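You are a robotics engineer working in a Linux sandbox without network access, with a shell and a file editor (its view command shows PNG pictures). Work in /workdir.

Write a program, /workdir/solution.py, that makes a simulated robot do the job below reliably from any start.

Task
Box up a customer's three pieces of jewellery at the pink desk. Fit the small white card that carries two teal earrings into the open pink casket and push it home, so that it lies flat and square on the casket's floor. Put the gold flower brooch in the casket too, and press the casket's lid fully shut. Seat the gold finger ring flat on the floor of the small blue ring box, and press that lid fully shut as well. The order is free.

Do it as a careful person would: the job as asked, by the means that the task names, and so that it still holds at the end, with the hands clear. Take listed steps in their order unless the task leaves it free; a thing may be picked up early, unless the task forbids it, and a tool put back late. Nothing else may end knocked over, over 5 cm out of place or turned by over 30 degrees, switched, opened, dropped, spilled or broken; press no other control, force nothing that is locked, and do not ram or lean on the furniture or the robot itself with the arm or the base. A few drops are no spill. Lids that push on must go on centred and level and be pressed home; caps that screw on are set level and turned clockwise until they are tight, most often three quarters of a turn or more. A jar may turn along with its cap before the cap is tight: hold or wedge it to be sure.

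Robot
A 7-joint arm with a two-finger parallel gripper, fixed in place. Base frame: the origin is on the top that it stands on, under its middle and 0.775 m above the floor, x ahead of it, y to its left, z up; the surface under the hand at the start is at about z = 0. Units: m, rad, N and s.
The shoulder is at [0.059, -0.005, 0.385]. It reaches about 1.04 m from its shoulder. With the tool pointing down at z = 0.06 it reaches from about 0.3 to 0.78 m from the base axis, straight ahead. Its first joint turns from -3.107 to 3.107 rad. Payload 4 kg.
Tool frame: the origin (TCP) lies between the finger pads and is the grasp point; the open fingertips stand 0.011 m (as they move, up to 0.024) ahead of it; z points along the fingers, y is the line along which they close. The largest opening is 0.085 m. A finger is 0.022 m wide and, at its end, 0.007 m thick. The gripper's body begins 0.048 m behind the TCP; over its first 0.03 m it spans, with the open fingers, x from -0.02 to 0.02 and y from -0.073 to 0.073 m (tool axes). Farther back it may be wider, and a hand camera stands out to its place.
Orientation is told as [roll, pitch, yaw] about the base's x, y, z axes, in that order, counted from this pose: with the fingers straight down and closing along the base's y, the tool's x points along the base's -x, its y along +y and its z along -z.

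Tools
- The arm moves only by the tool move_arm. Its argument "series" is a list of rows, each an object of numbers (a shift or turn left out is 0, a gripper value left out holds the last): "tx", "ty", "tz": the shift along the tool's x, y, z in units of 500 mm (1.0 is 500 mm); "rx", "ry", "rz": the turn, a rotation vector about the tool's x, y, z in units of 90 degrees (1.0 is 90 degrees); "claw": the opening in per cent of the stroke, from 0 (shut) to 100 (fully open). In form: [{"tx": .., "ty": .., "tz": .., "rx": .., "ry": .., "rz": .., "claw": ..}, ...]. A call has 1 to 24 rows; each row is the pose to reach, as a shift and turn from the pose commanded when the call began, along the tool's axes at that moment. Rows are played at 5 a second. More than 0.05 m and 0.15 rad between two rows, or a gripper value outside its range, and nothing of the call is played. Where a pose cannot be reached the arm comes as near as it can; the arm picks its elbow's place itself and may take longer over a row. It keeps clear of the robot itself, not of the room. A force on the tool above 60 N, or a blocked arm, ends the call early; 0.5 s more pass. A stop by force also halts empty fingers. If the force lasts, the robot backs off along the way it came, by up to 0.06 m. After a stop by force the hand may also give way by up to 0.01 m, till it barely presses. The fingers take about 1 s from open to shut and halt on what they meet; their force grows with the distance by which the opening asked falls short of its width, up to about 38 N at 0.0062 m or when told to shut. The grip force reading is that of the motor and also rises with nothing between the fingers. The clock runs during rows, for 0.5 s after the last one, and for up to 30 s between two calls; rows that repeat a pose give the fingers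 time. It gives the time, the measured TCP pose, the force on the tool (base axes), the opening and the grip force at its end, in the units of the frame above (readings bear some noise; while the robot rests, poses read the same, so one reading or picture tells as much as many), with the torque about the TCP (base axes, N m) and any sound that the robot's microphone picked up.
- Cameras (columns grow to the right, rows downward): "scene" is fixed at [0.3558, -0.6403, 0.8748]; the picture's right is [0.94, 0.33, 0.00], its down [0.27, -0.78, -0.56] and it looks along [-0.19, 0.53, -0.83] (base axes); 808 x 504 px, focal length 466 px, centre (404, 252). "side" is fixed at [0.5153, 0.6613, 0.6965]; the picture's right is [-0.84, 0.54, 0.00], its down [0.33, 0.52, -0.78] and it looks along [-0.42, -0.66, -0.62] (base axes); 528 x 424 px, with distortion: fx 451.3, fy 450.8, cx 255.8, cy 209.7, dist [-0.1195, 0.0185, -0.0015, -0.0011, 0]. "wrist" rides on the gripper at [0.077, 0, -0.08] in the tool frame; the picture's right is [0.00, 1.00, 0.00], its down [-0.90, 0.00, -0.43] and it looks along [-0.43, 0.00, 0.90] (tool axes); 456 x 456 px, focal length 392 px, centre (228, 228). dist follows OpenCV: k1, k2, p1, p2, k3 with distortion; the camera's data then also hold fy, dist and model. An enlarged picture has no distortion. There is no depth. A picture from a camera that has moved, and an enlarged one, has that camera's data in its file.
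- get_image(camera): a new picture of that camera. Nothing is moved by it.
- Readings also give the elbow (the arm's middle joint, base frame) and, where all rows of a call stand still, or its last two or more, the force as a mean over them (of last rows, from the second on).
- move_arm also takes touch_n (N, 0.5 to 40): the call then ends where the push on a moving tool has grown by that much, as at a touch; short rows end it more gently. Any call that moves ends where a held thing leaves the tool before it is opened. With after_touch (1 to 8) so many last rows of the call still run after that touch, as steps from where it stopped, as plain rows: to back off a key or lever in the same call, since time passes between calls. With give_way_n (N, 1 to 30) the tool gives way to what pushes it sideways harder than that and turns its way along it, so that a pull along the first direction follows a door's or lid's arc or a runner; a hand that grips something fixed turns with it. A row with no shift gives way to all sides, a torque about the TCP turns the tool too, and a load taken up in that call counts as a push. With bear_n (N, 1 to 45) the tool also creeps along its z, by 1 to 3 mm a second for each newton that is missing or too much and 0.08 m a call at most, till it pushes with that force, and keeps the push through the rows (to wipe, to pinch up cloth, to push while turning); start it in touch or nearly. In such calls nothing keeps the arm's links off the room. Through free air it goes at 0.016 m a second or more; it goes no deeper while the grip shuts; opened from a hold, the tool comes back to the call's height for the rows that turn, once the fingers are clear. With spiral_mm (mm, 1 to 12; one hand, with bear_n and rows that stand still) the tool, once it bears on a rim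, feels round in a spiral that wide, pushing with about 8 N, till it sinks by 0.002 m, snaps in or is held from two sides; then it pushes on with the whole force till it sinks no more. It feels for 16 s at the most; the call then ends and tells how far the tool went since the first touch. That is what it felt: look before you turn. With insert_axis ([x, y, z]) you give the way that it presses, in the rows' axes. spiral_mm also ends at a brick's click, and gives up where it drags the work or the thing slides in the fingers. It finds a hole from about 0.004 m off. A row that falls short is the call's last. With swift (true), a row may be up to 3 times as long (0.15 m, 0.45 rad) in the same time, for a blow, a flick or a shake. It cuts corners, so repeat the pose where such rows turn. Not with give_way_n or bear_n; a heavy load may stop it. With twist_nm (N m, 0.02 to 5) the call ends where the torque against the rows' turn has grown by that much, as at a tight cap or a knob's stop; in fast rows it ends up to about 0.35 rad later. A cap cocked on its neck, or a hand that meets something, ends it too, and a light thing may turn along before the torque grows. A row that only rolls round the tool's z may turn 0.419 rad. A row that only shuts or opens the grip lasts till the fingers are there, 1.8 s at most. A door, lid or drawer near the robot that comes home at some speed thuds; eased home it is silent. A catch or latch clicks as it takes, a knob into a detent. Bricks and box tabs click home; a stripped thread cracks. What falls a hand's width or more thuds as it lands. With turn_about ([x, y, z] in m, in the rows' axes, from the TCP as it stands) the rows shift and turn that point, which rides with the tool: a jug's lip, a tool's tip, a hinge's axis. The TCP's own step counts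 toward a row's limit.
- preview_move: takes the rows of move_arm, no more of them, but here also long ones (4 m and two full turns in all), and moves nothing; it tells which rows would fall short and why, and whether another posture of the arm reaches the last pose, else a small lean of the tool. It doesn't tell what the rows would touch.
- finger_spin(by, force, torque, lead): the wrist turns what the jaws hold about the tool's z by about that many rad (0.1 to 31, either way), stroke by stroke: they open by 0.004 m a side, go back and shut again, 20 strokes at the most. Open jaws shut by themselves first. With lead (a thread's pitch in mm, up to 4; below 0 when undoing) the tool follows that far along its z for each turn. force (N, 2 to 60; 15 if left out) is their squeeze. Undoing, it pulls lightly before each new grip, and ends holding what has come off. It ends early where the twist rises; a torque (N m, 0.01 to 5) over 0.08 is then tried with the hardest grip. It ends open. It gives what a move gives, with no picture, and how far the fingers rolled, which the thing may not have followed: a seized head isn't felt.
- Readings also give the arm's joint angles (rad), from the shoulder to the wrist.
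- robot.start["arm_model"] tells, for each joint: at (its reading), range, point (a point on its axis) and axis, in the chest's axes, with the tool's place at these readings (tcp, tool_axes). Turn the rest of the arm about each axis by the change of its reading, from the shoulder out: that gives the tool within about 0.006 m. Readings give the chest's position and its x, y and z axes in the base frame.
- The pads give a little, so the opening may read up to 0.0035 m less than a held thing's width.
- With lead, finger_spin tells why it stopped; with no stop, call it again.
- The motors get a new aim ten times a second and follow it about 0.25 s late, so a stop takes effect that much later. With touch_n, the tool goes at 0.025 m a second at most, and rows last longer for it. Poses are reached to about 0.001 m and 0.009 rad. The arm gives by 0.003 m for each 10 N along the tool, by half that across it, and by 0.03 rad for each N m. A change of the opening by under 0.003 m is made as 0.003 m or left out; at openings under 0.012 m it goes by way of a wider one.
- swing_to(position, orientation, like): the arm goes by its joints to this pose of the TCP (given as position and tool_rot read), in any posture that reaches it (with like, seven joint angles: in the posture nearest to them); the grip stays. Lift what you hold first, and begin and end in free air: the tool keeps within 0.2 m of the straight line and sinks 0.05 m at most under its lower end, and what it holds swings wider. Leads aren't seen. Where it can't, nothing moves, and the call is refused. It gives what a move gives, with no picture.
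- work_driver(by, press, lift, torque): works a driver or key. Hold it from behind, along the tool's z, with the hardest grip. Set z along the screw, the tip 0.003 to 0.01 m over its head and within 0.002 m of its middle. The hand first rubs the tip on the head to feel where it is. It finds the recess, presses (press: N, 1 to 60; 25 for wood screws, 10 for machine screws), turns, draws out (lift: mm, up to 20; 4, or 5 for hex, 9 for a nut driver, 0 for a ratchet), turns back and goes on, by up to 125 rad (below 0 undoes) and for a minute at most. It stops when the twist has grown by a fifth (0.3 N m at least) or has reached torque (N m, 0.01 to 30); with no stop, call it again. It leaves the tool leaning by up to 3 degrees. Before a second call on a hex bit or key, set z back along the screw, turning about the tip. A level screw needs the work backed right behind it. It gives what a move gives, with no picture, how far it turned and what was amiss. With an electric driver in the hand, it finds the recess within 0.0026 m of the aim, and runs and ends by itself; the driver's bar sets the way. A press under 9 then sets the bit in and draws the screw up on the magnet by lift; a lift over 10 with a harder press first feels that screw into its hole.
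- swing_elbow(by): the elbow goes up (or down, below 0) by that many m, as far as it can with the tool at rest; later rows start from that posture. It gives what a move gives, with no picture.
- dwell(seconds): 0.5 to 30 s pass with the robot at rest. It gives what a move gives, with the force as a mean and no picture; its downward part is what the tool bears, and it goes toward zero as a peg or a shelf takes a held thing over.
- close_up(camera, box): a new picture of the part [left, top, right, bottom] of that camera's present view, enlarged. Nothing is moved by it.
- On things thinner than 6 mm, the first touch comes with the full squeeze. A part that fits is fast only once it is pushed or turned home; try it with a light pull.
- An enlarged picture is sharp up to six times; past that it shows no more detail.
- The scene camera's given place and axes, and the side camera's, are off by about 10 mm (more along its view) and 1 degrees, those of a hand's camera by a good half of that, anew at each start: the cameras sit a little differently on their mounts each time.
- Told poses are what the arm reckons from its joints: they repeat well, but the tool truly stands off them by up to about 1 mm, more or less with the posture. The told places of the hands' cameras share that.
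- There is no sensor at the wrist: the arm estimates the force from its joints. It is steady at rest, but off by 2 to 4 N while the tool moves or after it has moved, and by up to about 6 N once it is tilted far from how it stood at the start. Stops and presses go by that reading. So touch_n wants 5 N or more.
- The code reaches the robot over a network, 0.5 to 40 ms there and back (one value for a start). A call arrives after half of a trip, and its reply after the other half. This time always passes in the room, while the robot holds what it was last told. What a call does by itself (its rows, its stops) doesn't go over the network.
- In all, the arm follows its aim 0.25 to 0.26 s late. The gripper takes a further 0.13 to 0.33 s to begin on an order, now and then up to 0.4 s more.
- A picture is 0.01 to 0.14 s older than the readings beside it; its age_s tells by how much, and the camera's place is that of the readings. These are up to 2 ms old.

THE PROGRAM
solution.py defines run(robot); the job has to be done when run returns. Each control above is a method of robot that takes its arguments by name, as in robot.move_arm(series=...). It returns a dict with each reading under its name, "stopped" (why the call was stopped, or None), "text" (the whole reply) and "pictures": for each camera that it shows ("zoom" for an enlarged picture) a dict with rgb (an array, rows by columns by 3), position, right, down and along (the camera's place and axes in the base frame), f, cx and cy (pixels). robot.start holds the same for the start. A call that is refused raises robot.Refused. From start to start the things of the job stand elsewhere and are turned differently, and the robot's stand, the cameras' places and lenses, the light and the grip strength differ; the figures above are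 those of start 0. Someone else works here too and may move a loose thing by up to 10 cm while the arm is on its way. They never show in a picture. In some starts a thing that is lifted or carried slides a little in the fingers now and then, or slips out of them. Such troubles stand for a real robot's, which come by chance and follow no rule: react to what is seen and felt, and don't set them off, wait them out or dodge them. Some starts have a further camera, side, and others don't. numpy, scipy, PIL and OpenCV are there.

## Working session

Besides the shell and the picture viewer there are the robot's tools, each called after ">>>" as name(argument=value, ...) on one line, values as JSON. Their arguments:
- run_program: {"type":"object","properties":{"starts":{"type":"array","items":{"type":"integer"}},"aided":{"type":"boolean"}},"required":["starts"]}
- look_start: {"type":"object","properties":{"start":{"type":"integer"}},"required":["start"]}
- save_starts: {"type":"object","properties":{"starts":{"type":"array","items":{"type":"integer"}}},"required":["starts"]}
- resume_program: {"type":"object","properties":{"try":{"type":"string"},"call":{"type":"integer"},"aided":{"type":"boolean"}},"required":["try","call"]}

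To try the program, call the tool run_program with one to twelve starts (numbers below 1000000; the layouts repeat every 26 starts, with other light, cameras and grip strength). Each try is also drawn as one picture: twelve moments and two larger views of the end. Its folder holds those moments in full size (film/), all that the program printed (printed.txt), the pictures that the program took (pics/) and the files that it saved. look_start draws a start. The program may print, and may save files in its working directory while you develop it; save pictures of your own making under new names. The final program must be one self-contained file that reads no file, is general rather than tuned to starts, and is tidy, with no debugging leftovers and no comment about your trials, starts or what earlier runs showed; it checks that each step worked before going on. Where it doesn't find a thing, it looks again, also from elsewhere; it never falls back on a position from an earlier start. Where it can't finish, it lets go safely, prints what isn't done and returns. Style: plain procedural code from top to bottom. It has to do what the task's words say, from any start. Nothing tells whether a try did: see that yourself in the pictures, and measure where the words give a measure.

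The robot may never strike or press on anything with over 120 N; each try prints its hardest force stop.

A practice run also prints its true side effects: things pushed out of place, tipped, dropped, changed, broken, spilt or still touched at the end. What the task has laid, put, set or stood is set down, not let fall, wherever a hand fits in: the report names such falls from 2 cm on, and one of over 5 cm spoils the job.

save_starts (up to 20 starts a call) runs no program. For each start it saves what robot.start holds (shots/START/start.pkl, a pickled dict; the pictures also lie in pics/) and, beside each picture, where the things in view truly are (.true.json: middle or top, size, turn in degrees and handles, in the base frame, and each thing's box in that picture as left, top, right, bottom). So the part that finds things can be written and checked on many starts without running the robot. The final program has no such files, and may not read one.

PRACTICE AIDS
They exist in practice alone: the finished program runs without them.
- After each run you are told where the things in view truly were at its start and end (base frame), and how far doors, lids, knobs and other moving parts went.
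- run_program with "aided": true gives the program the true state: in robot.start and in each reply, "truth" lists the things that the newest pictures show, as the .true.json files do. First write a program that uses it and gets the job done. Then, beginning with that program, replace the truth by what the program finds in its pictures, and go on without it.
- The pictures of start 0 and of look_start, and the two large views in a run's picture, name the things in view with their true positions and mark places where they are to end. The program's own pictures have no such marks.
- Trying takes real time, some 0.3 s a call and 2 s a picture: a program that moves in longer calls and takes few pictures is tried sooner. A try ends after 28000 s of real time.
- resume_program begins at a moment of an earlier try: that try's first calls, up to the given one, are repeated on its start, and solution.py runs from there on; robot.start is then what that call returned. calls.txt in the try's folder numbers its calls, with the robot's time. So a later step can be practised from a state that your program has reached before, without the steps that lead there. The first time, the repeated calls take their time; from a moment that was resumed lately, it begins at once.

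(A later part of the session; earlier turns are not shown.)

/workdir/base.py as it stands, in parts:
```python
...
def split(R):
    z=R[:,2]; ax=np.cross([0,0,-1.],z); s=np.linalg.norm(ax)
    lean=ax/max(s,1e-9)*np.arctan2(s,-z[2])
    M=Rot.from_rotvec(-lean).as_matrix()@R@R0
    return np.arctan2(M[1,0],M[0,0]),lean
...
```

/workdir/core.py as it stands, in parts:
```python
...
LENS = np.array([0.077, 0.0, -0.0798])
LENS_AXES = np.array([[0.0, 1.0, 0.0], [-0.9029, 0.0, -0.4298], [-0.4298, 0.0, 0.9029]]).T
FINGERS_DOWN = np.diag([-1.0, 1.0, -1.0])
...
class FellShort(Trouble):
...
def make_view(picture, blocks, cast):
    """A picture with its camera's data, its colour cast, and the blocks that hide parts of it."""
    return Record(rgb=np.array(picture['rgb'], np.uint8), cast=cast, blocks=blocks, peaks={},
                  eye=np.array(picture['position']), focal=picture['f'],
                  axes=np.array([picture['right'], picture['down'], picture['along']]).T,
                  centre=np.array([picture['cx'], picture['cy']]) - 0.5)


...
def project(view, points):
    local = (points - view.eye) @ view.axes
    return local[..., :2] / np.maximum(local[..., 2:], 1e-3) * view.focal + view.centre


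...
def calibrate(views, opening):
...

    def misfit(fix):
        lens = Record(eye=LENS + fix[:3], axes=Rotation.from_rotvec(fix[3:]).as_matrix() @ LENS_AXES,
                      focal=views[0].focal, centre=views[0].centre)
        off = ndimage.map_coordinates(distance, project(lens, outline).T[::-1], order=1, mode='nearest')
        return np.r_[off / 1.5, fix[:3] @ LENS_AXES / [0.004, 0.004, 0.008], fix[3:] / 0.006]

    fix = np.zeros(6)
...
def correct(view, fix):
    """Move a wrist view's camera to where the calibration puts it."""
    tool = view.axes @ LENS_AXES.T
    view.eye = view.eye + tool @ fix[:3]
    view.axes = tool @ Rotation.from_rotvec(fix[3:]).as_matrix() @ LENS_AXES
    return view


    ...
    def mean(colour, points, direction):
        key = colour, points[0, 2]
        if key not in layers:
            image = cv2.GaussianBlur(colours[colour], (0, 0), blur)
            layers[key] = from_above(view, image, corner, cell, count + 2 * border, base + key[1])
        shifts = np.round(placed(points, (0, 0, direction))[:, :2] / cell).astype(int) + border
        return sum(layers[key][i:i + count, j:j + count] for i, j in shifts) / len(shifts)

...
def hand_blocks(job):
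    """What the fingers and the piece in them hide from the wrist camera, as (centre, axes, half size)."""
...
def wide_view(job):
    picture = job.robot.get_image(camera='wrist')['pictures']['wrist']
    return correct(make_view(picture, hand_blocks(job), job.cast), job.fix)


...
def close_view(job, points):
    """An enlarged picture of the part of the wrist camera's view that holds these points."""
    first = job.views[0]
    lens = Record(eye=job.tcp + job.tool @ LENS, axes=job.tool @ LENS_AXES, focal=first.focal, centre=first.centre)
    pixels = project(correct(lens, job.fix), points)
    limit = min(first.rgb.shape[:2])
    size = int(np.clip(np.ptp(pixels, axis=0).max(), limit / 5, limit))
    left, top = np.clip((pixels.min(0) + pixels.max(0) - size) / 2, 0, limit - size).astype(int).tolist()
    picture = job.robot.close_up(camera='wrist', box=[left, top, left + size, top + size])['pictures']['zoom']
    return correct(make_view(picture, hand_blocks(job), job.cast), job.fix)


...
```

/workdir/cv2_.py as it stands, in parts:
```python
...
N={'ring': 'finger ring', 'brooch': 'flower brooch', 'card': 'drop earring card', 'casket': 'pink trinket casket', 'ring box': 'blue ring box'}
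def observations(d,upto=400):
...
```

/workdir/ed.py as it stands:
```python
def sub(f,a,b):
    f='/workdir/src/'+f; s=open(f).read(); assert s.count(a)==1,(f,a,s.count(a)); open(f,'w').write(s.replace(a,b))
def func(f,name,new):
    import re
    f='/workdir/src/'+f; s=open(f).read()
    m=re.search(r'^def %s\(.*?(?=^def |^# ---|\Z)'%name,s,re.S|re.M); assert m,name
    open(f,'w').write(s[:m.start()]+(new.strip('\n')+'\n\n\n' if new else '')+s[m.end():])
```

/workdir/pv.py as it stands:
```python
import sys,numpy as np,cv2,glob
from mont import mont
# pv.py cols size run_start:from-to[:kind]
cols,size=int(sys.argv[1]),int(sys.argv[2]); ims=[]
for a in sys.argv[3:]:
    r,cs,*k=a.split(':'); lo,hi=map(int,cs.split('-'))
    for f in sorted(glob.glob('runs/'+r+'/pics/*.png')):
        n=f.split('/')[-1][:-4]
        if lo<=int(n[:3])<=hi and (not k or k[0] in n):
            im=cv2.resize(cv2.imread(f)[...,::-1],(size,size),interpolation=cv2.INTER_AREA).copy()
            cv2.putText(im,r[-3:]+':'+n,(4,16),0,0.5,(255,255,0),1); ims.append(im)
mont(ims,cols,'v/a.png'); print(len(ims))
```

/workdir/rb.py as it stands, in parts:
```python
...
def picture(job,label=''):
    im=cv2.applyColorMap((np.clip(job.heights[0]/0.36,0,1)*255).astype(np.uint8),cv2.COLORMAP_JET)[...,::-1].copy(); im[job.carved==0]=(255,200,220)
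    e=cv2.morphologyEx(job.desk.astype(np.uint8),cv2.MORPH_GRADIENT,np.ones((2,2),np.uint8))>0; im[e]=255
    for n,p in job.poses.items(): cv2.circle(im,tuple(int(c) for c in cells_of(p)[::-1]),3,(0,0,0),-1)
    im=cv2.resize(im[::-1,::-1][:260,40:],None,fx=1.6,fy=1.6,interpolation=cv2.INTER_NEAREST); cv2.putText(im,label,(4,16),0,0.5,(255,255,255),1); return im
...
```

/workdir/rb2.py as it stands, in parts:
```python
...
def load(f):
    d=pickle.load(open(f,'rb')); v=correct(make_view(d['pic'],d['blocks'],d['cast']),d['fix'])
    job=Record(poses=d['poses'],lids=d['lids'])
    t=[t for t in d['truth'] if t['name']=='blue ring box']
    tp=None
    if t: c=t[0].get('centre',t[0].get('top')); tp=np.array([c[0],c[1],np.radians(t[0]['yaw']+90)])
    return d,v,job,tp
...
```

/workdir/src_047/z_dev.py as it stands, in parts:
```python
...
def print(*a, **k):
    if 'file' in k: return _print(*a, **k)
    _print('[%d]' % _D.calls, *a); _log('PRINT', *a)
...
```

```bash
cd /workdir && cat > mt.py <<'E'
import glob,json,pickle,numpy as np
from core import *
np.set_printoptions(precision=1,suppress=True,linewidth=200)
L0=np.array([0.077, 0.0, -0.0798]); A0=np.array([[0.0, 1.0, 0.0], [-0.9029, 0.0, -0.4298], [-0.4298, 0.0, 0.9029]]).T
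n=0
for f in sorted(glob.glob('shots/*/start.pkl'),key=lambda f:int(f.split('/')[1])):
    s=pickle.load(open(f,'rb')); p=s['pictures']['wrist']; n+=1
    tcp=np.array(s['position']); tool=Rotation.from_euler('xyz', s['tool_rot']).as_matrix() @ FINGERS_DOWN
    v=make_view(p,[],0)
    d=((v.eye-tcp)@tool-L0)*1000; r=Rotation.from_matrix((tool.T@v.axes)@A0.T).as_rotvec()*1000
    extra=[k for k in p if k not in('rgb','position','right','down','along','f','cx','cy','age_s')]
    if abs(d).max()>0.5 or abs(r).max()>2 or extra or abs(v.focal-391.7)>0.1 or v.rgb.shape!=(456,456,3):
        print(f.split('/')[1],d,r,v.focal,v.centre,v.rgb.shape,extra,s['chest position'],s['gripper_width'])
print(n)
E
python3 mt.py
```

```text
0 [-0.5 -0.6  0.3] [0.6 0.1 0.2] 391.7 [227.5 227.5] (456, 456, 3) [] [-0.0001, 0.0, 0.3848] 0.0853
1 [-0.4 -0.7  0.1] [-0.3 -0.7 -0.9] 391.7 [227.5 227.5] (456, 456, 3) [] [-0.0, -0.0, 0.3847] 0.0853
3 [ 0.8 -0.6  0.2] [-0.7 -1.7  0.4] 391.7 [227.5 227.5] (456, 456, 3) [] [0.0, 0.0, 0.3848] 0.0851
4 [0.2 0.9 0.2] [ 1.  -1.7 -2. ] 391.7 [227.5 227.5] (456, 456, 3) [] [0.0, -0.0, 0.385] 0.0853
5 [ 0.5 -0.5  0.5] [-0.2 -0.3  0.3] 391.7 [227.5 227.5] (456, 456, 3) [] [0.0001, -0.0001, 0.3849] 0.0852
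6 [-0.1 -1.   0.1] [0.2 1.  0.1] 391.7 [227.5 227.5] (456, 456, 3) [] [0.0001, -0.0, 0.3849] 0.0852
7 [-1.2 -0.1  0.2] [ 1.3 -1.  -0.6] 391.7 [227.5 227.5] (456, 456, 3) [] [-0.0003, 0.0001, 0.3848] 0.0853
9 [ 1.  -1.1  0.2] [ 1.6 -1.7  0.5] 391.7 [227.5 227.5] (456, 456, 3) [] [0.0, -0.0, 0.3848] 0.0852
10 [-0.7 -0.6  0.2] [-1.9 -1.5  0.1] 391.7 [227.5 227.5] (456, 456, 3) [] [-0.0001, -0.0, 0.3848] 0.0851
11 [ 0.  -0.9  0.2] [-0.6 -0.7 -0.6] 391.7 [227.5 227.5] (456, 456, 3) [] [-0.0001, 0.0, 0.3847] 0.0853
12 [-0.9 -0.2  0.3] [-0.7 -0.8 -1. ] 391.7 [227.5 227.5] (456, 456, 3) [] [0.0, -0.0001, 0.3846] 0.0851
13 [-0.4  0.7 -0.2] [-0.9  0.8 -0.3] 391.7 [227.5 227.5] (456, 456, 3) [] [-0.0002, -0.0, 0.3847] 0.0852
14 [0.6 0.4 0. ] [0.5 0.5 0.3] 391.7 [227.5 227.5] (456, 456, 3) [] [-0.0, 0.0002, 0.3847] 0.0853
16 [0.3 0.7 0.3] [-0.1  0.4 -0.5] 391.7 [227.5 227.5] (456, 456, 3) [] [-0.0002, -0.0001, 0.3847] 0.0852
17 [-1.1  0.4  0.1] [-0.5 -0.  -0.8] 391.7 [227.5 227.5] (456, 456, 3) [] [-0.0, -0.0, 0.3848] 0.0853
18 [ 0.4 -0.7  0.2] [-1.1 -1.1 -0.3] 391.7 [227.5 227.5] (456, 456, 3) [] [-0.0, 0.0001, 0.3847] 0.0853
19 [ 0.8 -0.4  0.1] [-0.6 -1.   0.3] 391.7 [227.5 227.5] (456, 456, 3) [] [-0.0002, 0.0001, 0.3849] 0.0852
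20 [-0.7  0.1  0.2] [ 1.  -0.4 -0.2] 391.7 [227.5 227.5] (456, 456, 3) [] [-0.0, 0.0, 0.3848] 0.0851
21 [-0.   0.9  0.2] [-0.3 -2.  -0.4] 391.7 [227.5 227.5] (456, 456, 3) [] [0.0001, 0.0001, 0.3848] 0.0853
22 [ 0.2 -0.9  0.2] [-0.2 -0.   0.8] 391.7 [227.5 227.5] (456, 456, 3) [] [0.0, 0.0001, 0.3849] 0.0852
23 [-1.1 -0.1  0.2] [-0.2 -1.7  0.9] 391.7 [227.5 227.5] (456, 456, 3) [] [0.0001, 0.0001, 0.3848] 0.0851
24 [-0.1 -0.9  0. ] [-0.2 -1.4 -1.5] 391.7 [227.5 227.5] (456, 456, 3) [] [-0.0002, 0.0, 0.3847] 0.0852
25 [0.7 0.6 0.2] [-0.2 -2.2  1.5] 391.7 [227.5 227.5] (456, 456, 3) [] [-0.0001, -0.0002, 0.3848] 0.0851
26 [-0.2 -0.5  0. ] [-0.2 -2.2 -0.5] 391.7 [227.5 227.5] (456, 456, 3) [] [0.0001, -0.0002, 0.385] 0.0851
27 [0.4 1.  0.2] [-1.2 -0.4 -0.9] 391.7 [227.5 227.5] (456, 456, 3) [] [-0.0, -0.0001, 0.385] 0.0853
28 [0.6 0.4 0.1] [ 1.8 -0.9 -1.8] 391.7 [227.5 227.5] (456, 456, 3) [] [-0.0, -0.0, 0.3849] 0.0851
29 [-0.8 -0.2  0.3] [-1.1 -1.4  0. ] 391.7 [227.5 227.5] (456, 456, 3) [] [0.0, 0.0, 0.385] 0.0851
31 [1.1 0.1 0.3] [ 0.4  2.  -0.9] 391.7 [227.5 227.5] (456, 456, 3) [] [-0.0, 0.0001, 0.3847] 0.0852
32 [ 1.1 -0.3  0.3] [-0.1 -1.7  0.3] 391.7 [227.5 227.5] (456, 456, 3) [] [0.0002, 0.0001, 0.3848] 0.0853
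33 [-1.2  1.2  2.4] [-0.8 -0.8  0.2] 391.7 [227.5 227.5] (456, 456, 3) [] [-0.0001, -0.0001, 0.3848] 0.0852
34 [-0.4 -0.7  0.1] [ 1.3 -1.  -0.3] 391.7 [227.5 227.5] (456, 456, 3) [] [-0.0002, 0.0, 0.3849] 0.0852
36 [-0.2 -1.   0.4] [ 0.2  0.5 -1.8] 391.7 [227.5 227.5] (456, 456, 3) [] [0.0001, 0.0, 0.3849] 0.0851
37 [ 0.4 -1.   0.2] [ 0.3  0.2 -0.1] 391.7 [227.5 227.5] (456, 456, 3) [] [0.0001, 0.0001, 0.3848] 0.0851
38 [-0.8  0.3  0.3] [-0.7 -1.3 -0.4] 391.7 [227.5 227.5] (456, 456, 3) [] [0.0002, 0.0, 0.3848] 0.0851
39 [0.9 0.3 0.2] [ 0.7 -1.4 -0.3] 391.7 [227.5 227.5] (456, 456, 3) [] [0.0002, -0.0, 0.3849] 0.0853
115 [ 0.5 -0.3 -0.2] [0.2 1.6 1.4] 391.7 [227.5 227.5] (456, 456, 3) [] [0.0001, 0.0002, 0.3849] 0.0852
200 [-0.8  0.3  0.3] [-1.1 -0.5  1.4] 391.7 [227.5 227.5] (456, 456, 3) [] [0.0, 0.0, 0.3847] 0.0852
201 [0.3 1.  0.3] [-0.1  0.6 -1.5] 391.7 [227.5 227.5] (456, 456, 3) [] [0.0, 0.0003, 0.3848] 0.0851
202 [-0.2  0.7  0.3] [ 0.6 -0.2 -0.6] 391.7 [227.5 227.5] (456, 456, 3) [] [0.0001, 0.0, 0.3848] 0.0853
203 [-0.1  0.8  0. ] [-0.4  1.2  0.1] 391.7 [227.5 227.5] (456, 456, 3) [] [-0.0001, -0.0002, 0.3848] 0.0851
205 [ 0.2 -0.4  0.3] [ 0.3 -3.4  0.8] 391.7 [227.5 227.5] (456, 456, 3) [] [-0.0001, 0.0, 0.3847] 0.085
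206 [-0.3 -0.6 -0. ] [-1.5 -0.3  2.2] 391.7 [227.5 227.5] (456, 456, 3) [] [-0.0, -0.0001, 0.3849] 0.0852
207 [-1.1  0.   0.1] [-0.6 -1.1 -0. ] 391.7 [227.5 227.5] (456, 456, 3) [] [0.0001, 0.0, 0.3849] 0.0851
208 [0.2 0.9 0.5] [ 1.7  0.  -0.1] 391.7 [227.5 227.5] (456, 456, 3) [] [0.0, -0.0001, 0.3849] 0.0853
210 [-0.5  0.6  0. ] [-0.3 -0.2  0. ] 391.7 [227.5 227.5] (456, 456, 3) [] [0.0001, 0.0, 0.3846] 0.0851
211 [-0.9  0.4 -0. ] [ 0.9 -1.8  0. ] 391.7 [227.5 227.5] (456, 456, 3) [] [-0.0001, 0.0, 0.3849] 0.0853
212 [-1.3 -0.7  0.2] [-0.8 -1.   0.9] 391.7 [227.5 227.5] (456, 456, 3) [] [0.0001, 0.0, 0.3848] 0.0853
213 [-0.9  0.   0. ] [-0.5 -0.4  1.2] 391.7 [227.5 227.5] (456, 456, 3) [] [-0.0, -0.0002, 0.3847] 0.0853
214 [-0.4  0.6  0.1] [-0.  -0.3  0.9] 391.7 [227.5 227.5] (456, 456, 3) [] [-0.0, -0.0001, 0.3849] 0.0852
215 [-0.1  0.7  0.3] [-0.2 -0.9 -0.8] 391.7 [227.5 227.5] (456, 456, 3) [] [0.0001, 0.0, 0.3848] 0.0853
216 [-0.4 -0.5  0. ] [-0.2  1.3  1.6] 391.7 [227.5 227.5] (456, 456, 3) [] [-0.0, -0.0001, 0.3848] 0.0851
217 [-0.4  0.6  0.5] [-0.5 -0.1 -0. ] 391.7 [227.5 227.5] (456, 456, 3) [] [-0.0001, -0.0001, 0.3848] 0.0851
218 [-0.2  1.2  0.2] [1.5 0.6 0.8] 391.7 [227.5 227.5] (456, 456, 3) [] [-0.0002, -0.0, 0.3849] 0.085
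220 [ 0.7 -0.3 -0. ] [0.6 0.9 0.8] 391.7 [227.5 227.5] (456, 456, 3) [] [0.0001, -0.0, 0.3849] 0.0851
221 [ 0.3 -0.8  0.1] [ 0.1  0.  -1.2] 391.7 [227.5 227.5] (456, 456, 3) [] [-0.0, 0.0001, 0.3848] 0.0851
222 [-1.   0.5  0.1] [-0.5 -0.7  0.6] 391.7 [227.5 227.5] (456, 456, 3) [] [0.0001, -0.0001, 0.3848] 0.0851
223 [ 0.5 -0.7 -0. ] [-1.5 -0.7  0.7] 391.7 [227.5 227.5] (456, 456, 3) [] [-0.0001, -0.0001, 0.3848] 0.0851
224 [-0.  -1.1  0.3] [ 1.3 -0.  -1. ] 391.7 [227.5 227.5] (456, 456, 3) [] [-0.0001, 0.0001, 0.3849] 0.0851
225 [-1.   0.   0.3] [-0.3 -0.4 -1. ] 391.7 [227.5 227.5] (456, 456, 3) [] [-0.0, 0.0, 0.385] 0.0853
226 [ 0.8 -0.3  0.4] [-0.1 -0.5  0.3] 391.7 [227.5 227.5] (456, 456, 3) [] [0.0002, 0.0, 0.3848] 0.085
227 [ 0.2 -0.8  0. ] [ 1.2 -1.1  1.1] 391.7 [227.5 227.5] (456, 456, 3) [] [0.0001, -0.0001, 0.3847] 0.085
228 [ 0.6 -0.4  0.3] [-0.4 -1.1  2. ] 391.7 [227.5 227.5] (456, 456, 3) [] [0.0002, -0.0, 0.3848] 0.0853
229 [0.6 0.6 0.2] [ 1.4 -0.8  0. ] 391.7 [227.5 227.5] (456, 456, 3) [] [-0.0, -0.0, 0.3848] 0.0851
230 [ 0.8 -0.2  0.5] [-1.2 -1.7  0.4] 391.7 [227.5 227.5] (456, 456, 3) [] [-0.0, 0.0001, 0.3848] 0.0851
231 [1.  0.4 0.2] [-1.9 -1.3  0.4] 391.7 [227.5 227.5] (456, 456, 3) [] [-0.0, 0.0, 0.3846] 0.0851
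232 [ 0.3 -0.5  0.2] [ 1.1 -0.5  0.5] 391.7 [227.5 227.5] (456, 456, 3) [] [0.0001, -0.0002, 0.3848] 0.0852
233 [-0.5 -0.6 -0.1] [-0.2  0.   1.7] 391.7 [227.5 227.5] (456, 456, 3) [] [0.0, -0.0001, 0.3848] 0.0852
234 [-0.9  0.4  0. ] [0.  0.6 1.1] 391.7 [227.5 227.5] (456, 456, 3) [] [-0.0, -0.0001, 0.3846] 0.0851
235 [0.4 0.6 0.2] [ 1.1 -0.4  1.6] 391.7 [227.5 227.5] (456, 456, 3) [] [-0.0, 0.0, 0.3848] 0.0851
236 [0.1 0.6 0.1] [-0.2  1.3 -1.4] 391.7 [227.5 227.5] (456, 456, 3) [] [0.0001, 0.0, 0.3848] 0.0851
237 [ 0.9 -0.1  0.4] [ 0.5 -0.2  1.7] 391.7 [227.5 227.5] (456, 456, 3) [] [0.0, 0.0001, 0.3848] 0.0853
238 [-0.6 -0.7  0. ] [-0.8  0.6 -0.7] 391.7 [227.5 227.5] (456, 456, 3) [] [0.0, -0.0, 0.3849] 0.0852
239 [ 0.8 -0.2  0.1] [ 0.9 -1.1  0.4] 391.7 [227.5 227.5] (456, 456, 3) [] [0.0, -0.0001, 0.3849] 0.0852
240 [ 0.3 -0.7 -0.1] [-0.1 -1.9 -0.2] 391.7 [227.5 227.5] (456, 456, 3) [] [0.0, 0.0, 0.3848] 0.0853
241 [1.  0.5 0.3] [ 0.   0.5 -1.6] 391.7 [227.5 227.5] (456, 456, 3) [] [0.0001, 0.0001, 0.3849] 0.0853
242 [ 0.7 -0.4  0. ] [ 1.3 -1.7  1.4] 391.7 [227.5 227.5] (456, 456, 3) [] [-0.0002, 0.0001, 0.3849] 0.0853
243 [ 0.7 -0.1  0.4] [ 0.1 -1.   0.3] 391.7 [227.5 227.5] (456, 456, 3) [] [0.0, 0.0, 0.3849] 0.0853
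244 [-0.7 -0.7  0.3] [-0.8  0.6 -2. ] 391.7 [227.5 227.5] (456, 456, 3) [] [-0.0001, 0.0, 0.3849] 0.0851
245 [-0.6 -0.2  0. ] [-0.4  0.2 -2.2] 391.7 [227.5 227.5] (456, 456, 3) [] [-0.0, -0.0001, 0.3847] 0.0853
246 [-0.1 -0.6  0.2] [ 0.9 -0.8 -0.4] 391.7 [227.5 227.5] (456, 456, 3) [] [-0.0002, -0.0, 0.3849] 0.0851
247 [-0.   0.7  0.4] [-1.5  2.  -1.3] 391.7 [227.5 227.5] (456, 456, 3) [] [-0.0, 0.0001, 0.3849] 0.0853
249 [-0.6 -0.4  0.2] [ 0.7 -1.3 -1.3] 391.7 [227.5 227.5] (456, 456, 3) [] [0.0001, -0.0001, 0.3849] 0.0853
250 [ 0.6 -0.5  0.4] [ 0.6 -1.5  1.3] 391.7 [227.5 227.5] (456, 456, 3) [] [-0.0, 0.0, 0.3847] 0.0851
251 [0.  0.7 0.2] [ 0.6 -2.8 -0.3] 391.7 [227.5 227.5] (456, 456, 3) [] [0.0, -0.0002, 0.3848] 0.0853
252 [-0.3  1.   0.1] [-1.5  0.8 -0. ] 391.7 [227.5 227.5] (456, 456, 3) [] [-0.0001, 0.0, 0.3851] 0.0851
253 [0.2 1.  0.2] [-1.6 -0.6  1.1] 391.7 [227.5 227.5] (456, 456, 3) [] [0.0, -0.0002, 0.3847] 0.0853
254 [1.1 0.2 0.2] [-0.3 -0.1 -1.7] 391.7 [227.5 227.5] (456, 456, 3) [] [-0.0001, -0.0001, 0.385] 0.0851
255 [ 0.2 -0.9  0.3] [ 0.1 -0.8 -1.1] 391.7 [227.5 227.5] (456, 456, 3) [] [-0.0, 0.0, 0.385] 0.0853
256 [-1.2 -0.5  0.2] [-0.1 -1.2  1. ] 391.7 [227.5 227.5] (456, 456, 3) [] [-0.0002, -0.0, 0.3848] 0.0851
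257 [0.2 0.5 0.2] [ 0.7 -1.9 -0.3] 391.7 [227.5 227.5] (456, 456, 3) [] [0.0001, -0.0, 0.3849] 0.0853
258 [-0.9  0.7  0.1] [-1.1  1.6 -0.6] 391.7 [227.5 227.5] (456, 456, 3) [] [0.0001, 0.0, 0.3847] 0.0853
259 [ 0.9 -0.2  0.3] [-0.8  1.5 -0.7] 391.7 [227.5 227.5] (456, 456, 3) [] [-0.0, 0.0, 0.3849] 0.0852
260 [-0.2 -0.6  0.2] [ 1.8  0.3 -2.6] 391.7 [227.5 227.5] (456, 456, 3) [] [-0.0001, 0.0, 0.3847] 0.0852
261 [-0.2  0.9  0. ] [ 0.5 -0.5 -2.2] 391.7 [227.5 227.5] (456, 456, 3) [] [-0.0003, -0.0002, 0.3849] 0.0852
262 [ 0.3 -0.7  0. ] [-0.3  0.2  1.4] 391.7 [227.5 227.5] (456, 456, 3) [] [-0.0, 0.0, 0.3848] 0.0852
263 [ 0.5 -0.5  0.2] [ 1.3 -1.4 -0.2] 391.7 [227.5 227.5] (456, 456, 3) [] [0.0, 0.0001, 0.3848] 0.0851
264 [-0.7  0.6 -0.2] [ 1.9 -0.8 -0.1] 391.7 [227.5 227.5] (456, 456, 3) [] [-0.0, 0.0, 0.3846] 0.0853
265 [-1.   0.   0.2] [ 0.4 -0.8 -0.4] 391.7 [227.5 227.5] (456, 456, 3) [] [-0.0, 0.0, 0.3847] 0.0851
267 [0.5 0.4 0.1] [ 1.4  0.4 -0.4] 391.7 [227.5 227.5] (456, 456, 3) [] [-0.0001, 0.0002, 0.3847] 0.0852
269 [-0.6  0.4 -0.1] [-2.2  1.4 -0.6] 391.7 [227.5 227.5] (456, 456, 3) [] [0.0001, 0.0001, 0.3847] 0.0853
270 [0.3 0.7 0.1] [ 2.2 -0.6  0.4] 391.7 [227.5 227.5] (456, 456, 3) [] [-0.0001, -0.0001, 0.3847] 0.0851
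271 [0.4 0.2 0.5] [0.2 0.8 1.7] 391.7 [227.5 227.5] (456, 456, 3) [] [-0.0, 0.0001, 0.3848] 0.0852
272 [-0.5  0.9  0.3] [ 0.8 -0.7 -0.5] 391.7 [227.5 227.5] (456, 456, 3) [] [-0.0, -0.0, 0.3847] 0.0851
273 [0.5 0.8 0.2] [ 0.2 -0.1 -0. ] 391.7 [227.5 227.5] (456, 456, 3) [] [0.0001, -0.0, 0.3849] 0.0853
274 [0.7 0.2 0.2] [-1.  -0.9 -0.9] 391.7 [227.5 227.5] (456, 456, 3) [] [0.0, -0.0, 0.3848] 0.0853
276 [0.5 0.6 0.1] [-1.4 -0.6 -1. ] 391.7 [227.5 227.5] (456, 456, 3) [] [0.0001, -0.0002, 0.3846] 0.0853
277 [-1.   1.1  1. ] [ 1.3 -2.2  0.1] 391.7 [227.5 227.5] (456, 456, 3) [] [-0.0, 0.0001, 0.3847] 0.0853
278 [0.4 1.3 0.2] [-0.3  0.5  0.3] 391.7 [227.5 227.5] (456, 456, 3) [] [-0.0001, 0.0, 0.3847] 0.0853
406 [ 6.6 -0.7  3.2] [ 1.2 -2.4 -0.1] 391.7 [227.5 227.5] (456, 456, 3) [] [0.0001, 0.0, 0.3847] 0.0852
500 [-0.3 -0.9  0.3] [-0.4 -0.5 -0.3] 391.7 [227.5 227.5] (456, 456, 3) [] [-0.0001, 0.0, 0.3848] 0.0852
501 [-0.5  1.4 -0. ] [ 0.3 -0.4  0.9] 391.7 [227.5 227.5] (456, 456, 3) [] [-0.0, 0.0, 0.3848] 0.0851
502 [-1.3  0.5  0. ] [-0.   0.7 -1.1] 391.7 [227.5 227.5] (456, 456, 3) [] [-0.0002, -0.0001, 0.3848] 0.0853
503 [-0.6  1.   0.3] [ 1.8 -1.6 -1.1] 391.7 [227.5 227.5] (456, 456, 3) [] [0.0, -0.0001, 0.3848] 0.0852
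504 [-0.9 -0.5  0.2] [ 2.  -1.1 -1.4] 391.7 [227.5 227.5] (456, 456, 3) [] [0.0001, -0.0001, 0.3849] 0.0853
505 [-0.6 -0.4  0.3] [ 0.2 -2.3  0.6] 391.7 [227.5 227.5] (456, 456, 3) [] [0.0001, -0.0, 0.3848] 0.0852
506 [ 0.8 -0.6  0.2] [-0.8  0.2 -0. ] 391.7 [227.5 227.5] (456, 456, 3) [] [0.0001, 0.0001, 0.3846] 0.0853
507 [-1.4  0.6  0.1] [ 0.  -1.   0.5] 391.7 [227.5 227.5] (456, 456, 3) [] [-0.0001, 0.0, 0.3848] 0.085
508 [ 0.2 -0.7  0.2] [ 1.8 -1.3 -0.6] 391.7 [227.5 227.5] (456, 456, 3) [] [0.0, 0.0, 0.3849] 0.0853
509 [-1.   0.7  0.2] [ 0.  -0.8  0.1] 391.7 [227.5 227.5] (456, 456, 3) [] [0.0, -0.0, 0.3847] 0.0851
510 [ 0.7 -0.5  0.1] [-1.6 -1.3  1.9] 391.7 [227.5 227.5] (456, 456, 3) [] [-0.0001, -0.0001, 0.3849] 0.0852
511 [ 0.7 -0.1  0.1] [-0.3 -0.3 -1.2] 391.7 [227.5 227.5] (456, 456, 3) [] [-0.0001, -0.0002, 0.3848] 0.0851
512 [0.9 0.5 0.1] [ 0.7 -0.1 -0.2] 391.7 [227.5 227.5] (456, 456, 3) [] [-0.0001, 0.0, 0.3847] 0.0851
513 [-0.4 -0.7 -0. ] [ 0.2 -1.6  1.1] 391.7 [227.5 227.5] (456, 456, 3) [] [0.0, -0.0, 0.3848] 0.0851
514 [-0.3  0.7 -0. ] [ 1.1  1.3 -0.5] 391.7 [227.5 227.5] (456, 456, 3) [] [-0.0, -0.0001, 0.3849] 0.0851
515 [-0.7 -0.6  0.3] [ 1.5 -1.7  0. ] 391.7 [227.5 227.5] (456, 456, 3) [] [0.0001, 0.0, 0.3848] 0.0853
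516 [-0.4 -1.   0.2] [ 1.8 -2.2  1. ] 391.7 [227.5 227.5] (456, 456, 3) [] [-0.0, -0.0001, 0.3847] 0.0853
517 [-0.9  1.   0.3] [-0.7 -1.5  1.5] 391.7 [227.5 227.5] (456, 456, 3) [] [-0.0001, 0.0001, 0.3849] 0.0853
518 [-0.5  0.4  0.1] [ 0.1 -1.6  0.2] 391.7 [227.5 227.5] (456, 456, 3) [] [-0.0, 0.0, 0.3848] 0.0852
140
```

```bash
cd /workdir && cat > mt2.py <<'E'
import sys,glob,pickle,numpy as np
from core import *
np.set_printoptions(precision=1,suppress=True,linewidth=200)
for r in sys.argv[1:]:
    print(r)
    for f in sorted(glob.glob('runs/'+r+'/v*.pkl'))[:30]:
        p=pickle.load(open(f,'rb'))
        if p['kind']!='get_image': continue
        v=make_view(p['pic'],[],0)
        d=v.eye-p['tcp']-p['tool']@LENS
        print(f[-7:-4],'tool',d@p['tool']*1000,'base',d*1000,'rot',Rotation.from_matrix((p['tool'].T@v.axes)@LENS_AXES.T).as_rotvec()*1000)
E
python3 mt2.py 046_start5 048_start406
```

```text
046_start5
004 tool [-0.2  0.5 -0.1] base [-0.4 -0.3  0.1] rot [-0.6 -0.4  0.1]
007 tool [-0.3  0.4  0.1] base [-0.4 -0.2 -0.2] rot [ 0.2 -0.1  0.4]
011 tool [-0.8  0.4 -0.1] base [-0.8 -0.4 -0.2] rot [-1.  -0.6  0.2]
014 tool [-0.4  0.4  0. ] base [-0.4 -0.4 -0.1] rot [-0.7 -0.7  0.1]
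018 tool [-0.8 -0.2 -0.3] base [-0.8 -0.3  0.1] rot [-0.4 -1.2 -0.8]
021 tool [-0.9 -0.3 -0.1] base [-0.7 -0.7 -0.1] rot [-0.6  0.8  1.2]
023 tool [-1.1 -0.3 -0.3] base [-0.7 -0.9 -0.2] rot [-0.9  0.3  0.6]
026 tool [-1.   0.3 -0.4] base [-0.7 -0.8 -0.1] rot [0.6 0.8 0.1]
029 tool [-0.5 -0.4  0.1] base [-0.3 -0.5 -0.3] rot [-0.4 -0.8  1.6]
034 tool [0.  0.6 0.2] base [-0.5 -0.4 -0.2] rot [ 0.7 -0.1  0.7]
036 tool [-0.   0.9  0.2] base [-0.7 -0.4 -0.2] rot [ 0.7 -0.2  0.8]
039 tool [0.3 0.8 0.4] base [-0.8 -0.3 -0.3] rot [0.8 0.1 0.6]
041 tool [ 0.3 -0.   0.5] base [-0.2 -0.4 -0.4] rot [-0.5 -1.   1.1]
045 tool [-0.1  0.7  0.3] base [-0.4 -0.6 -0.3] rot [-0.2 -0.7  0.7]
050 tool [0.5 0.3 0.2] base [-0.4 -0.4 -0. ] rot [ 0.7 -0.3  1.1]
055 tool [0.6 0.3 0.1] base [-0.6 -0.4  0. ] rot [ 0.9 -0.4  0.6]
060 tool [-0.1  0.7  0.1] base [-0.7 -0.3 -0.1] rot [ 0.5 -1.5  0.4]
063 tool [0.4 0.1 0.2] base [-0.3 -0.3 -0.1] rot [0.8 0.3 1.3]
077 tool [0.5 0.3 0.1] base [-0.4 -0.4  0.1] rot [ 0.8 -0.7  0.6]
080 tool [ 0.5 -0.1  0.6] base [-0.3 -0.6 -0.4] rot [-0.8 -0.8  1. ]
100 tool [-0.   0.7  0.2] base [-0.6 -0.5 -0.2] rot [ 1.  -0.5 -0.2]
048_start406
007 tool [5.7 0.7 2.8] base [ 6.3 -0.4 -1.2] rot [-1.2  1.3 -1. ]
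010 tool [6.  0.8 2.9] base [ 6.7 -0.6 -0. ] rot [-0.1  0.8 -1.3]
013 tool [5.4 0.5 2.8] base [ 5.3  2.9 -0.2] rot [-0.6  0.6 -1.5]
015 tool [5.7 0.5 2.9] base [ 5.5  3.  -1.3] rot [-1.2  0.4 -0.3]
017 tool [5.4 0.2 3.1] base [ 2.6  5.4 -1.6] rot [-2.4 -1.7 -0.8]
019 tool [5.3 0.  2.7] base [ 2.5  5.4 -0.2] rot [-0.7 -0.3 -1.9]
021 tool [ 5.4 -0.7  3. ] base [-1.5  5.9 -1.5] rot [-2.1 -2.4 -0.4]
024 tool [6.4 0.7 3.2] base [ 5.8 -4.1 -1.4] rot [-0.1  1.  -0. ]
027 tool [6.3 0.6 3.3] base [ 5.8 -4.  -0.3] rot [ 0.1  1.  -0.2]
029 tool [6.5 0.7 3.6] base [ 2.8 -6.9 -0.5] rot [ 2.2 -0.  -0.8]
031 tool [6.9 0.7 3.4] base [ 2.9 -6.9 -1.5] rot [ 1.6  0.6 -1.5]
035 tool [6.8 0.1 3.3] base [-0.6 -7.4 -1.4] rot [ 2.2  0.5 -0.2]
037 tool [6.1 0.4 3.3] base [ 5.6 -3.8 -1.6] rot [-0.2  1.9 -0.7]
040 tool [6.8 0.2 3.4] base [-2.2 -7.1 -1.5] rot [ 1.4 -0.5  0.2]
046 tool [ 6.8 -0.5  3.5] base [-6.2 -4.2 -1.7] rot [ 1.1 -2.5  0.3]
052 tool [5.9 1.2 3.1] base [ 6.  -2.8 -1.5] rot [ 0.1  1.5 -0. ]
058 tool [ 6.8 -0.4  3.5] base [-6.3 -4.1 -1.6] rot [ 0.7 -2.4  0.8]
079 tool [6.5 0.9 3. ] base [ 4.3 -5.7 -1.2] rot [ 1.5  1.3 -0.5]
083 tool [ 7.1 -0.2  3.6] base [-3.7 -6.9 -1.6] rot [ 1.7 -0.6 -1.2]
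086 tool [6.8 0.1 3.4] base [-2.1 -7.3 -0.2] rot [ 3.3  0.1 -0. ]
```

```bash
cd /workdir && cat > mt3.py <<'E'
import sys,glob,pickle,numpy as np
from multiprocessing import Pool
from core import *
from cv2_ import observations,N
np.set_printoptions(precision=2,suppress=True,linewidth=200)
def one(d):
    try: obs=observations(d)
    except Exception as e: return None
    if len(obs)<6: return None
    E=[];D=[]
    for _,n,p,px,c in obs:
        row=[]
        for mode in range(3):
            v=make_view(p['pic'],[],0)
            dd=v.eye-p['tcp']-p['tool']@LENS
            if mode>0: v.eye=p['tcp']+p['tool']@LENS
            if mode>1: v.axes=p['tool']@LENS_AXES
            v=correct(v,p['fix'])
            ray=v.axes@np.r_[(px-v.centre)/v.focal,1]
            row.append((v.eye+ray*(c[2]-v.eye[2])/ray[2]-c)[:2])
        E.append(row);D.append(dd[:2])
    E=np.array(E)*1000
    H=[]
    for f in sorted(glob.glob(d+'/v*.pkl')):
        p=pickle.load(open(f,'rb'))
        if p['held'] and p['truth'] and p['held']['name']!='card':
            t=[t for t in p['truth'] if t['name']==N[p['held']['name']]]
            if t:
                y=p['tool'][:,1]; H.append((1000*(p['tcp']-t[0]['centre'])@y, *y[:2]))
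    return d,E.mean(0),E.std(0),np.mean(D,0)*1000,H
if __name__=='__main__':
    ds=sorted(glob.glob('runs/04[3-8]*_start*'))
    R=[r for r in Pool(6).map(one,ds) if r]
    R=[r for r in R if '406' not in r[0]]
    print(len(R))
    print('scatter',np.mean([r[2] for r in R],0).ravel())
    print('mean err rms',np.sqrt(np.mean(np.square([r[1] for r in R]),0)).ravel())
    X=[]
    for d,m,s,D,H in R:
        for h in H:
            y=np.array(h[1:])
            if abs(h[0])<3: X.append([h[0],*(m@y),D@y])
    X=np.array(X); print(len(X),'tcp err rms',X[:,0].std()); print(np.corrcoef(X.T))
    print('hand-relative', [np.sqrt(np.mean((X[:,k]-X[:,0])**2)).round(2) for k in (1,2,3)])
E
nproc; time python3 mt3.py
```

```text
2
37
scatter [0.96 0.96 0.99 0.98 0.99 0.99]
mean err rms [0.91 0.8  0.56 0.59 0.6  0.48]
259 tcp err rms 0.422657336270588
[[1.   0.23 0.36 0.35 0.03]
 [0.23 1.   0.71 0.76 0.81]
 [0.36 0.71 1.   0.9  0.17]
 [0.35 0.76 0.9  1.   0.32]
 [0.03 0.81 0.17 0.32 1.  ]]
hand-relative [np.float64(0.93), np.float64(0.54), np.float64(0.56)]
real	0m8.874s
user	0m11.269s
sys	0m5.279s
```

```bash
cd /workdir && cat > mt4.py <<'E'
import sys,glob,pickle,numpy as np
from core import *
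np.set_printoptions(precision=1,suppress=True,linewidth=200)
n=0;bad=[]
for d in sorted(glob.glob('runs/04[1-8]*_start*')):
    fs=sorted(glob.glob(d+'/v*.pkl')); D=[];Rr=[]
    for f in fs:
        p=pickle.load(open(f,'rb')); v=make_view(p['pic'],[],0)
        D.append((v.eye-p['tcp']-p['tool']@LENS)*1000); Rr.append(Rotation.from_matrix(v.axes@(p['tool']@LENS_AXES).T).as_rotvec()*1000)
    if not fs or '406' in d: continue
    D=np.array(D);Rr=np.array(Rr); n+=len(D)
    e=np.linalg.norm(D-np.median(D,0),axis=1); r=np.linalg.norm(Rr,axis=1)
    for f,a,b in zip(fs,e,r):
        if a>1.2 or b>5: bad.append((f,round(a,1),round(b,1)))
print(n,len(bad)); 
for b in bad[:30]: print(*b)
E
python3 mt4.py; grep -n "correct(\|make_view(" src/*.py
```

```text
4807 23
runs/041_start8/v135.pkl 0.6 5.2
runs/043_start22/v559.pkl 1.2 1.3
runs/043_start9/v014.pkl 1.2 3.0
runs/043_start9/v345.pkl 1.3 2.4
runs/044_start23/v029.pkl 0.6 9.1
runs/045_start318/v045.pkl 0.6 5.1
runs/045_start326/v043.pkl 0.3 5.2
runs/045_start326/v074.pkl 0.6 5.1
runs/045_start326/v102.pkl 0.1 5.1
runs/045_start326/v103.pkl 0.1 5.1
runs/045_start327/v134.pkl 0.4 5.2
runs/045_start334/v044.pkl 0.4 5.2
runs/046_start16/v094.pkl 1.4 1.7
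runs/046_start23/v146.pkl 0.6 5.2
runs/046_start23/v147.pkl 0.6 5.2
runs/046_start23/v154.pkl 0.6 5.2
runs/046_start23/v155.pkl 0.6 5.2
runs/046_start23/v162.pkl 0.6 5.2
runs/046_start23/v163.pkl 0.6 5.2
runs/046_start23/v170.pkl 0.6 5.2
runs/046_start23/v171.pkl 0.6 5.2
runs/046_start23/v178.pkl 0.6 5.2
runs/046_start23/v179.pkl 0.6 5.2
src/b_see.py:3:def make_view(picture, blocks, cast):
src/b_see.py:99:def correct(view, fix):
src/e_find.py:5:    return correct(make_view(picture, hand_blocks(job), job.cast), job.fix)
src/e_find.py:19:    pixels = project(correct(lens, job.fix), points)
src/e_find.py:24:    return correct(make_view(picture, hand_blocks(job), job.cast), job.fix)
src/e_find.py:52:        correct(view, job.fix)
```

```bash
cd /workdir && cp sol_047.py core_047.py && python3 - <<'E'
from ed import *
func('b_see.py','make_view','''def mounted(view, fix):
    """Put a view's camera in its place on the tool, shifted and turned as the calibration has it."""
    view.eye = view.tcp + view.tool @ (LENS + fix[:3])
    view.axes = view.tool @ Rotation.from_rotvec(fix[3:]).as_matrix() @ LENS_AXES
    return view


def make_view(job, picture):
    """A wrist picture with its camera's data, its colour cast, and the blocks that hide parts of it."""
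    view = Record(rgb=np.array(picture['rgb'], np.uint8), cast=job.cast, blocks=hand_blocks(job), peaks={},
                  tcp=job.tcp, tool=job.tool, focal=picture['f'], centre=np.array([picture['cx'], picture['cy']]) - 0.5)
    return mounted(view, job.fix)
''')
sub('b_see.py','''def correct(view, fix):
    """Move a wrist view's camera to where the calibration puts it."""
    tool = view.axes @ LENS_AXES.T
    view.eye = view.eye + tool @ fix[:3]
    view.axes = tool @ Rotation.from_rotvec(fix[3:]).as_matrix() @ LENS_AXES
    return view


''','')
sub('b_see.py','''
    def misfit(fix):
        lens = Record(eye=LENS + fix[:3], axes=Rotation.from_rotvec(fix[3:]).as_matrix() @ LENS_AXES,
                      focal=views[0].focal, centre=views[0].centre)
        off = ndimage.map_coordinates(distance, project(lens, outline).T[::-1], order=1, mode='nearest')
''','''    lens = Record(tcp=np.zeros(3), tool=np.eye(3), focal=views[0].focal, centre=views[0].centre)

    def misfit(fix):
        off = ndimage.map_coordinates(distance, project(mounted(lens, fix), outline).T[::-1], order=1, mode='nearest')
''')
sub('e_find.py','''    picture = job.robot.get_image(camera='wrist')['pictures']['wrist']
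    return correct(make_view(picture, hand_blocks(job), job.cast), job.fix)
''','''    return make_view(job, job.robot.get_image(camera='wrist')['pictures']['wrist'])
''')
sub('e_find.py','''    lens = Record(eye=job.tcp + job.tool @ LENS, axes=job.tool @ LENS_AXES, focal=first.focal, centre=first.centre)
    pixels = project(correct(lens, job.fix), points)
''','''    lens = Record(tcp=job.tcp, tool=job.tool, focal=first.focal, centre=first.centre)
    pixels = project(mounted(lens, job.fix), points)
''')
sub('e_find.py','''    picture = job.robot.close_up(camera='wrist', box=[left, top, left + size, top + size])['pictures']['zoom']
    return correct(make_view(picture, hand_blocks(job), job.cast), job.fix)
''','''    reply = job.robot.close_up(camera='wrist', box=[left, top, left + size, top + size])
    return make_view(job, reply['pictures']['zoom'])
''')
sub('e_find.py','        correct(view, job.fix)','        mounted(view, job.fix)')
E
./build.sh dev; awk 'length>120' core.py; diff core_047.py core.py; python3 pv.py 6 250 047_start411:160-300:zoom
```

```text
209,214c209,220
< def make_view(picture, blocks, cast):
<     """A picture with its camera's data, its colour cast, and the blocks that hide parts of it."""
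<     return Record(rgb=np.array(picture['rgb'], np.uint8), cast=cast, blocks=blocks, peaks={},
<                   eye=np.array(picture['position']), focal=picture['f'],
<                   axes=np.array([picture['right'], picture['down'], picture['along']]).T,
<                   centre=np.array([picture['cx'], picture['cy']]) - 0.5)
---
> def mounted(view, fix):
>     """Put a view's camera in its place on the tool, shifted and turned as the calibration has it."""
>     view.eye = view.tcp + view.tool @ (LENS + fix[:3])
>     view.axes = view.tool @ Rotation.from_rotvec(fix[3:]).as_matrix() @ LENS_AXES
>     return view
> 
> 
> def make_view(job, picture):
>     """A wrist picture with its camera's data, its colour cast, and the blocks that hide parts of it."""
>     view = Record(rgb=np.array(picture['rgb'], np.uint8), cast=job.cast, blocks=hand_blocks(job), peaks={},
>                   tcp=job.tcp, tool=job.tool, focal=picture['f'], centre=np.array([picture['cx'], picture['cy']]) - 0.5)
>     return mounted(view, job.fix)
289a296
>     lens = Record(tcp=np.zeros(3), tool=np.eye(3), focal=views[0].focal, centre=views[0].centre)
292,294c299
<         lens = Record(eye=LENS + fix[:3], axes=Rotation.from_rotvec(fix[3:]).as_matrix() @ LENS_AXES,
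<                       focal=views[0].focal, centre=views[0].centre)
<         off = ndimage.map_coordinates(distance, project(lens, outline).T[::-1], order=1, mode='nearest')
---
>         off = ndimage.map_coordinates(distance, project(mounted(lens, fix), outline).T[::-1], order=1, mode='nearest')
305,312d309
< def correct(view, fix):
<     """Move a wrist view's camera to where the calibration puts it."""
<     tool = view.axes @ LENS_AXES.T
<     view.eye = view.eye + tool @ fix[:3]
<     view.axes = tool @ Rotation.from_rotvec(fix[3:]).as_matrix() @ LENS_AXES
<     return view
< 
< 
918,919c915
<     picture = job.robot.get_image(camera='wrist')['pictures']['wrist']
<     return correct(make_view(picture, hand_blocks(job), job.cast), job.fix)
---
>     return make_view(job, job.robot.get_image(camera='wrist')['pictures']['wrist'])
932,933c928,929
<     lens = Record(eye=job.tcp + job.tool @ LENS, axes=job.tool @ LENS_AXES, focal=first.focal, centre=first.centre)
<     pixels = project(correct(lens, job.fix), points)
---
>     lens = Record(tcp=job.tcp, tool=job.tool, focal=first.focal, centre=first.centre)
>     pixels = project(mounted(lens, job.fix), points)
937,938c933,934
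<     picture = job.robot.close_up(camera='wrist', box=[left, top, left + size, top + size])['pictures']['zoom']
<     return correct(make_view(picture, hand_blocks(job), job.cast), job.fix)
---
>     reply = job.robot.close_up(camera='wrist', box=[left, top, left + size, top + size])
>     return make_view(job, reply['pictures']['zoom'])
966c962
<         correct(view, job.fix)
---
>         mounted(view, job.fix)
17
```

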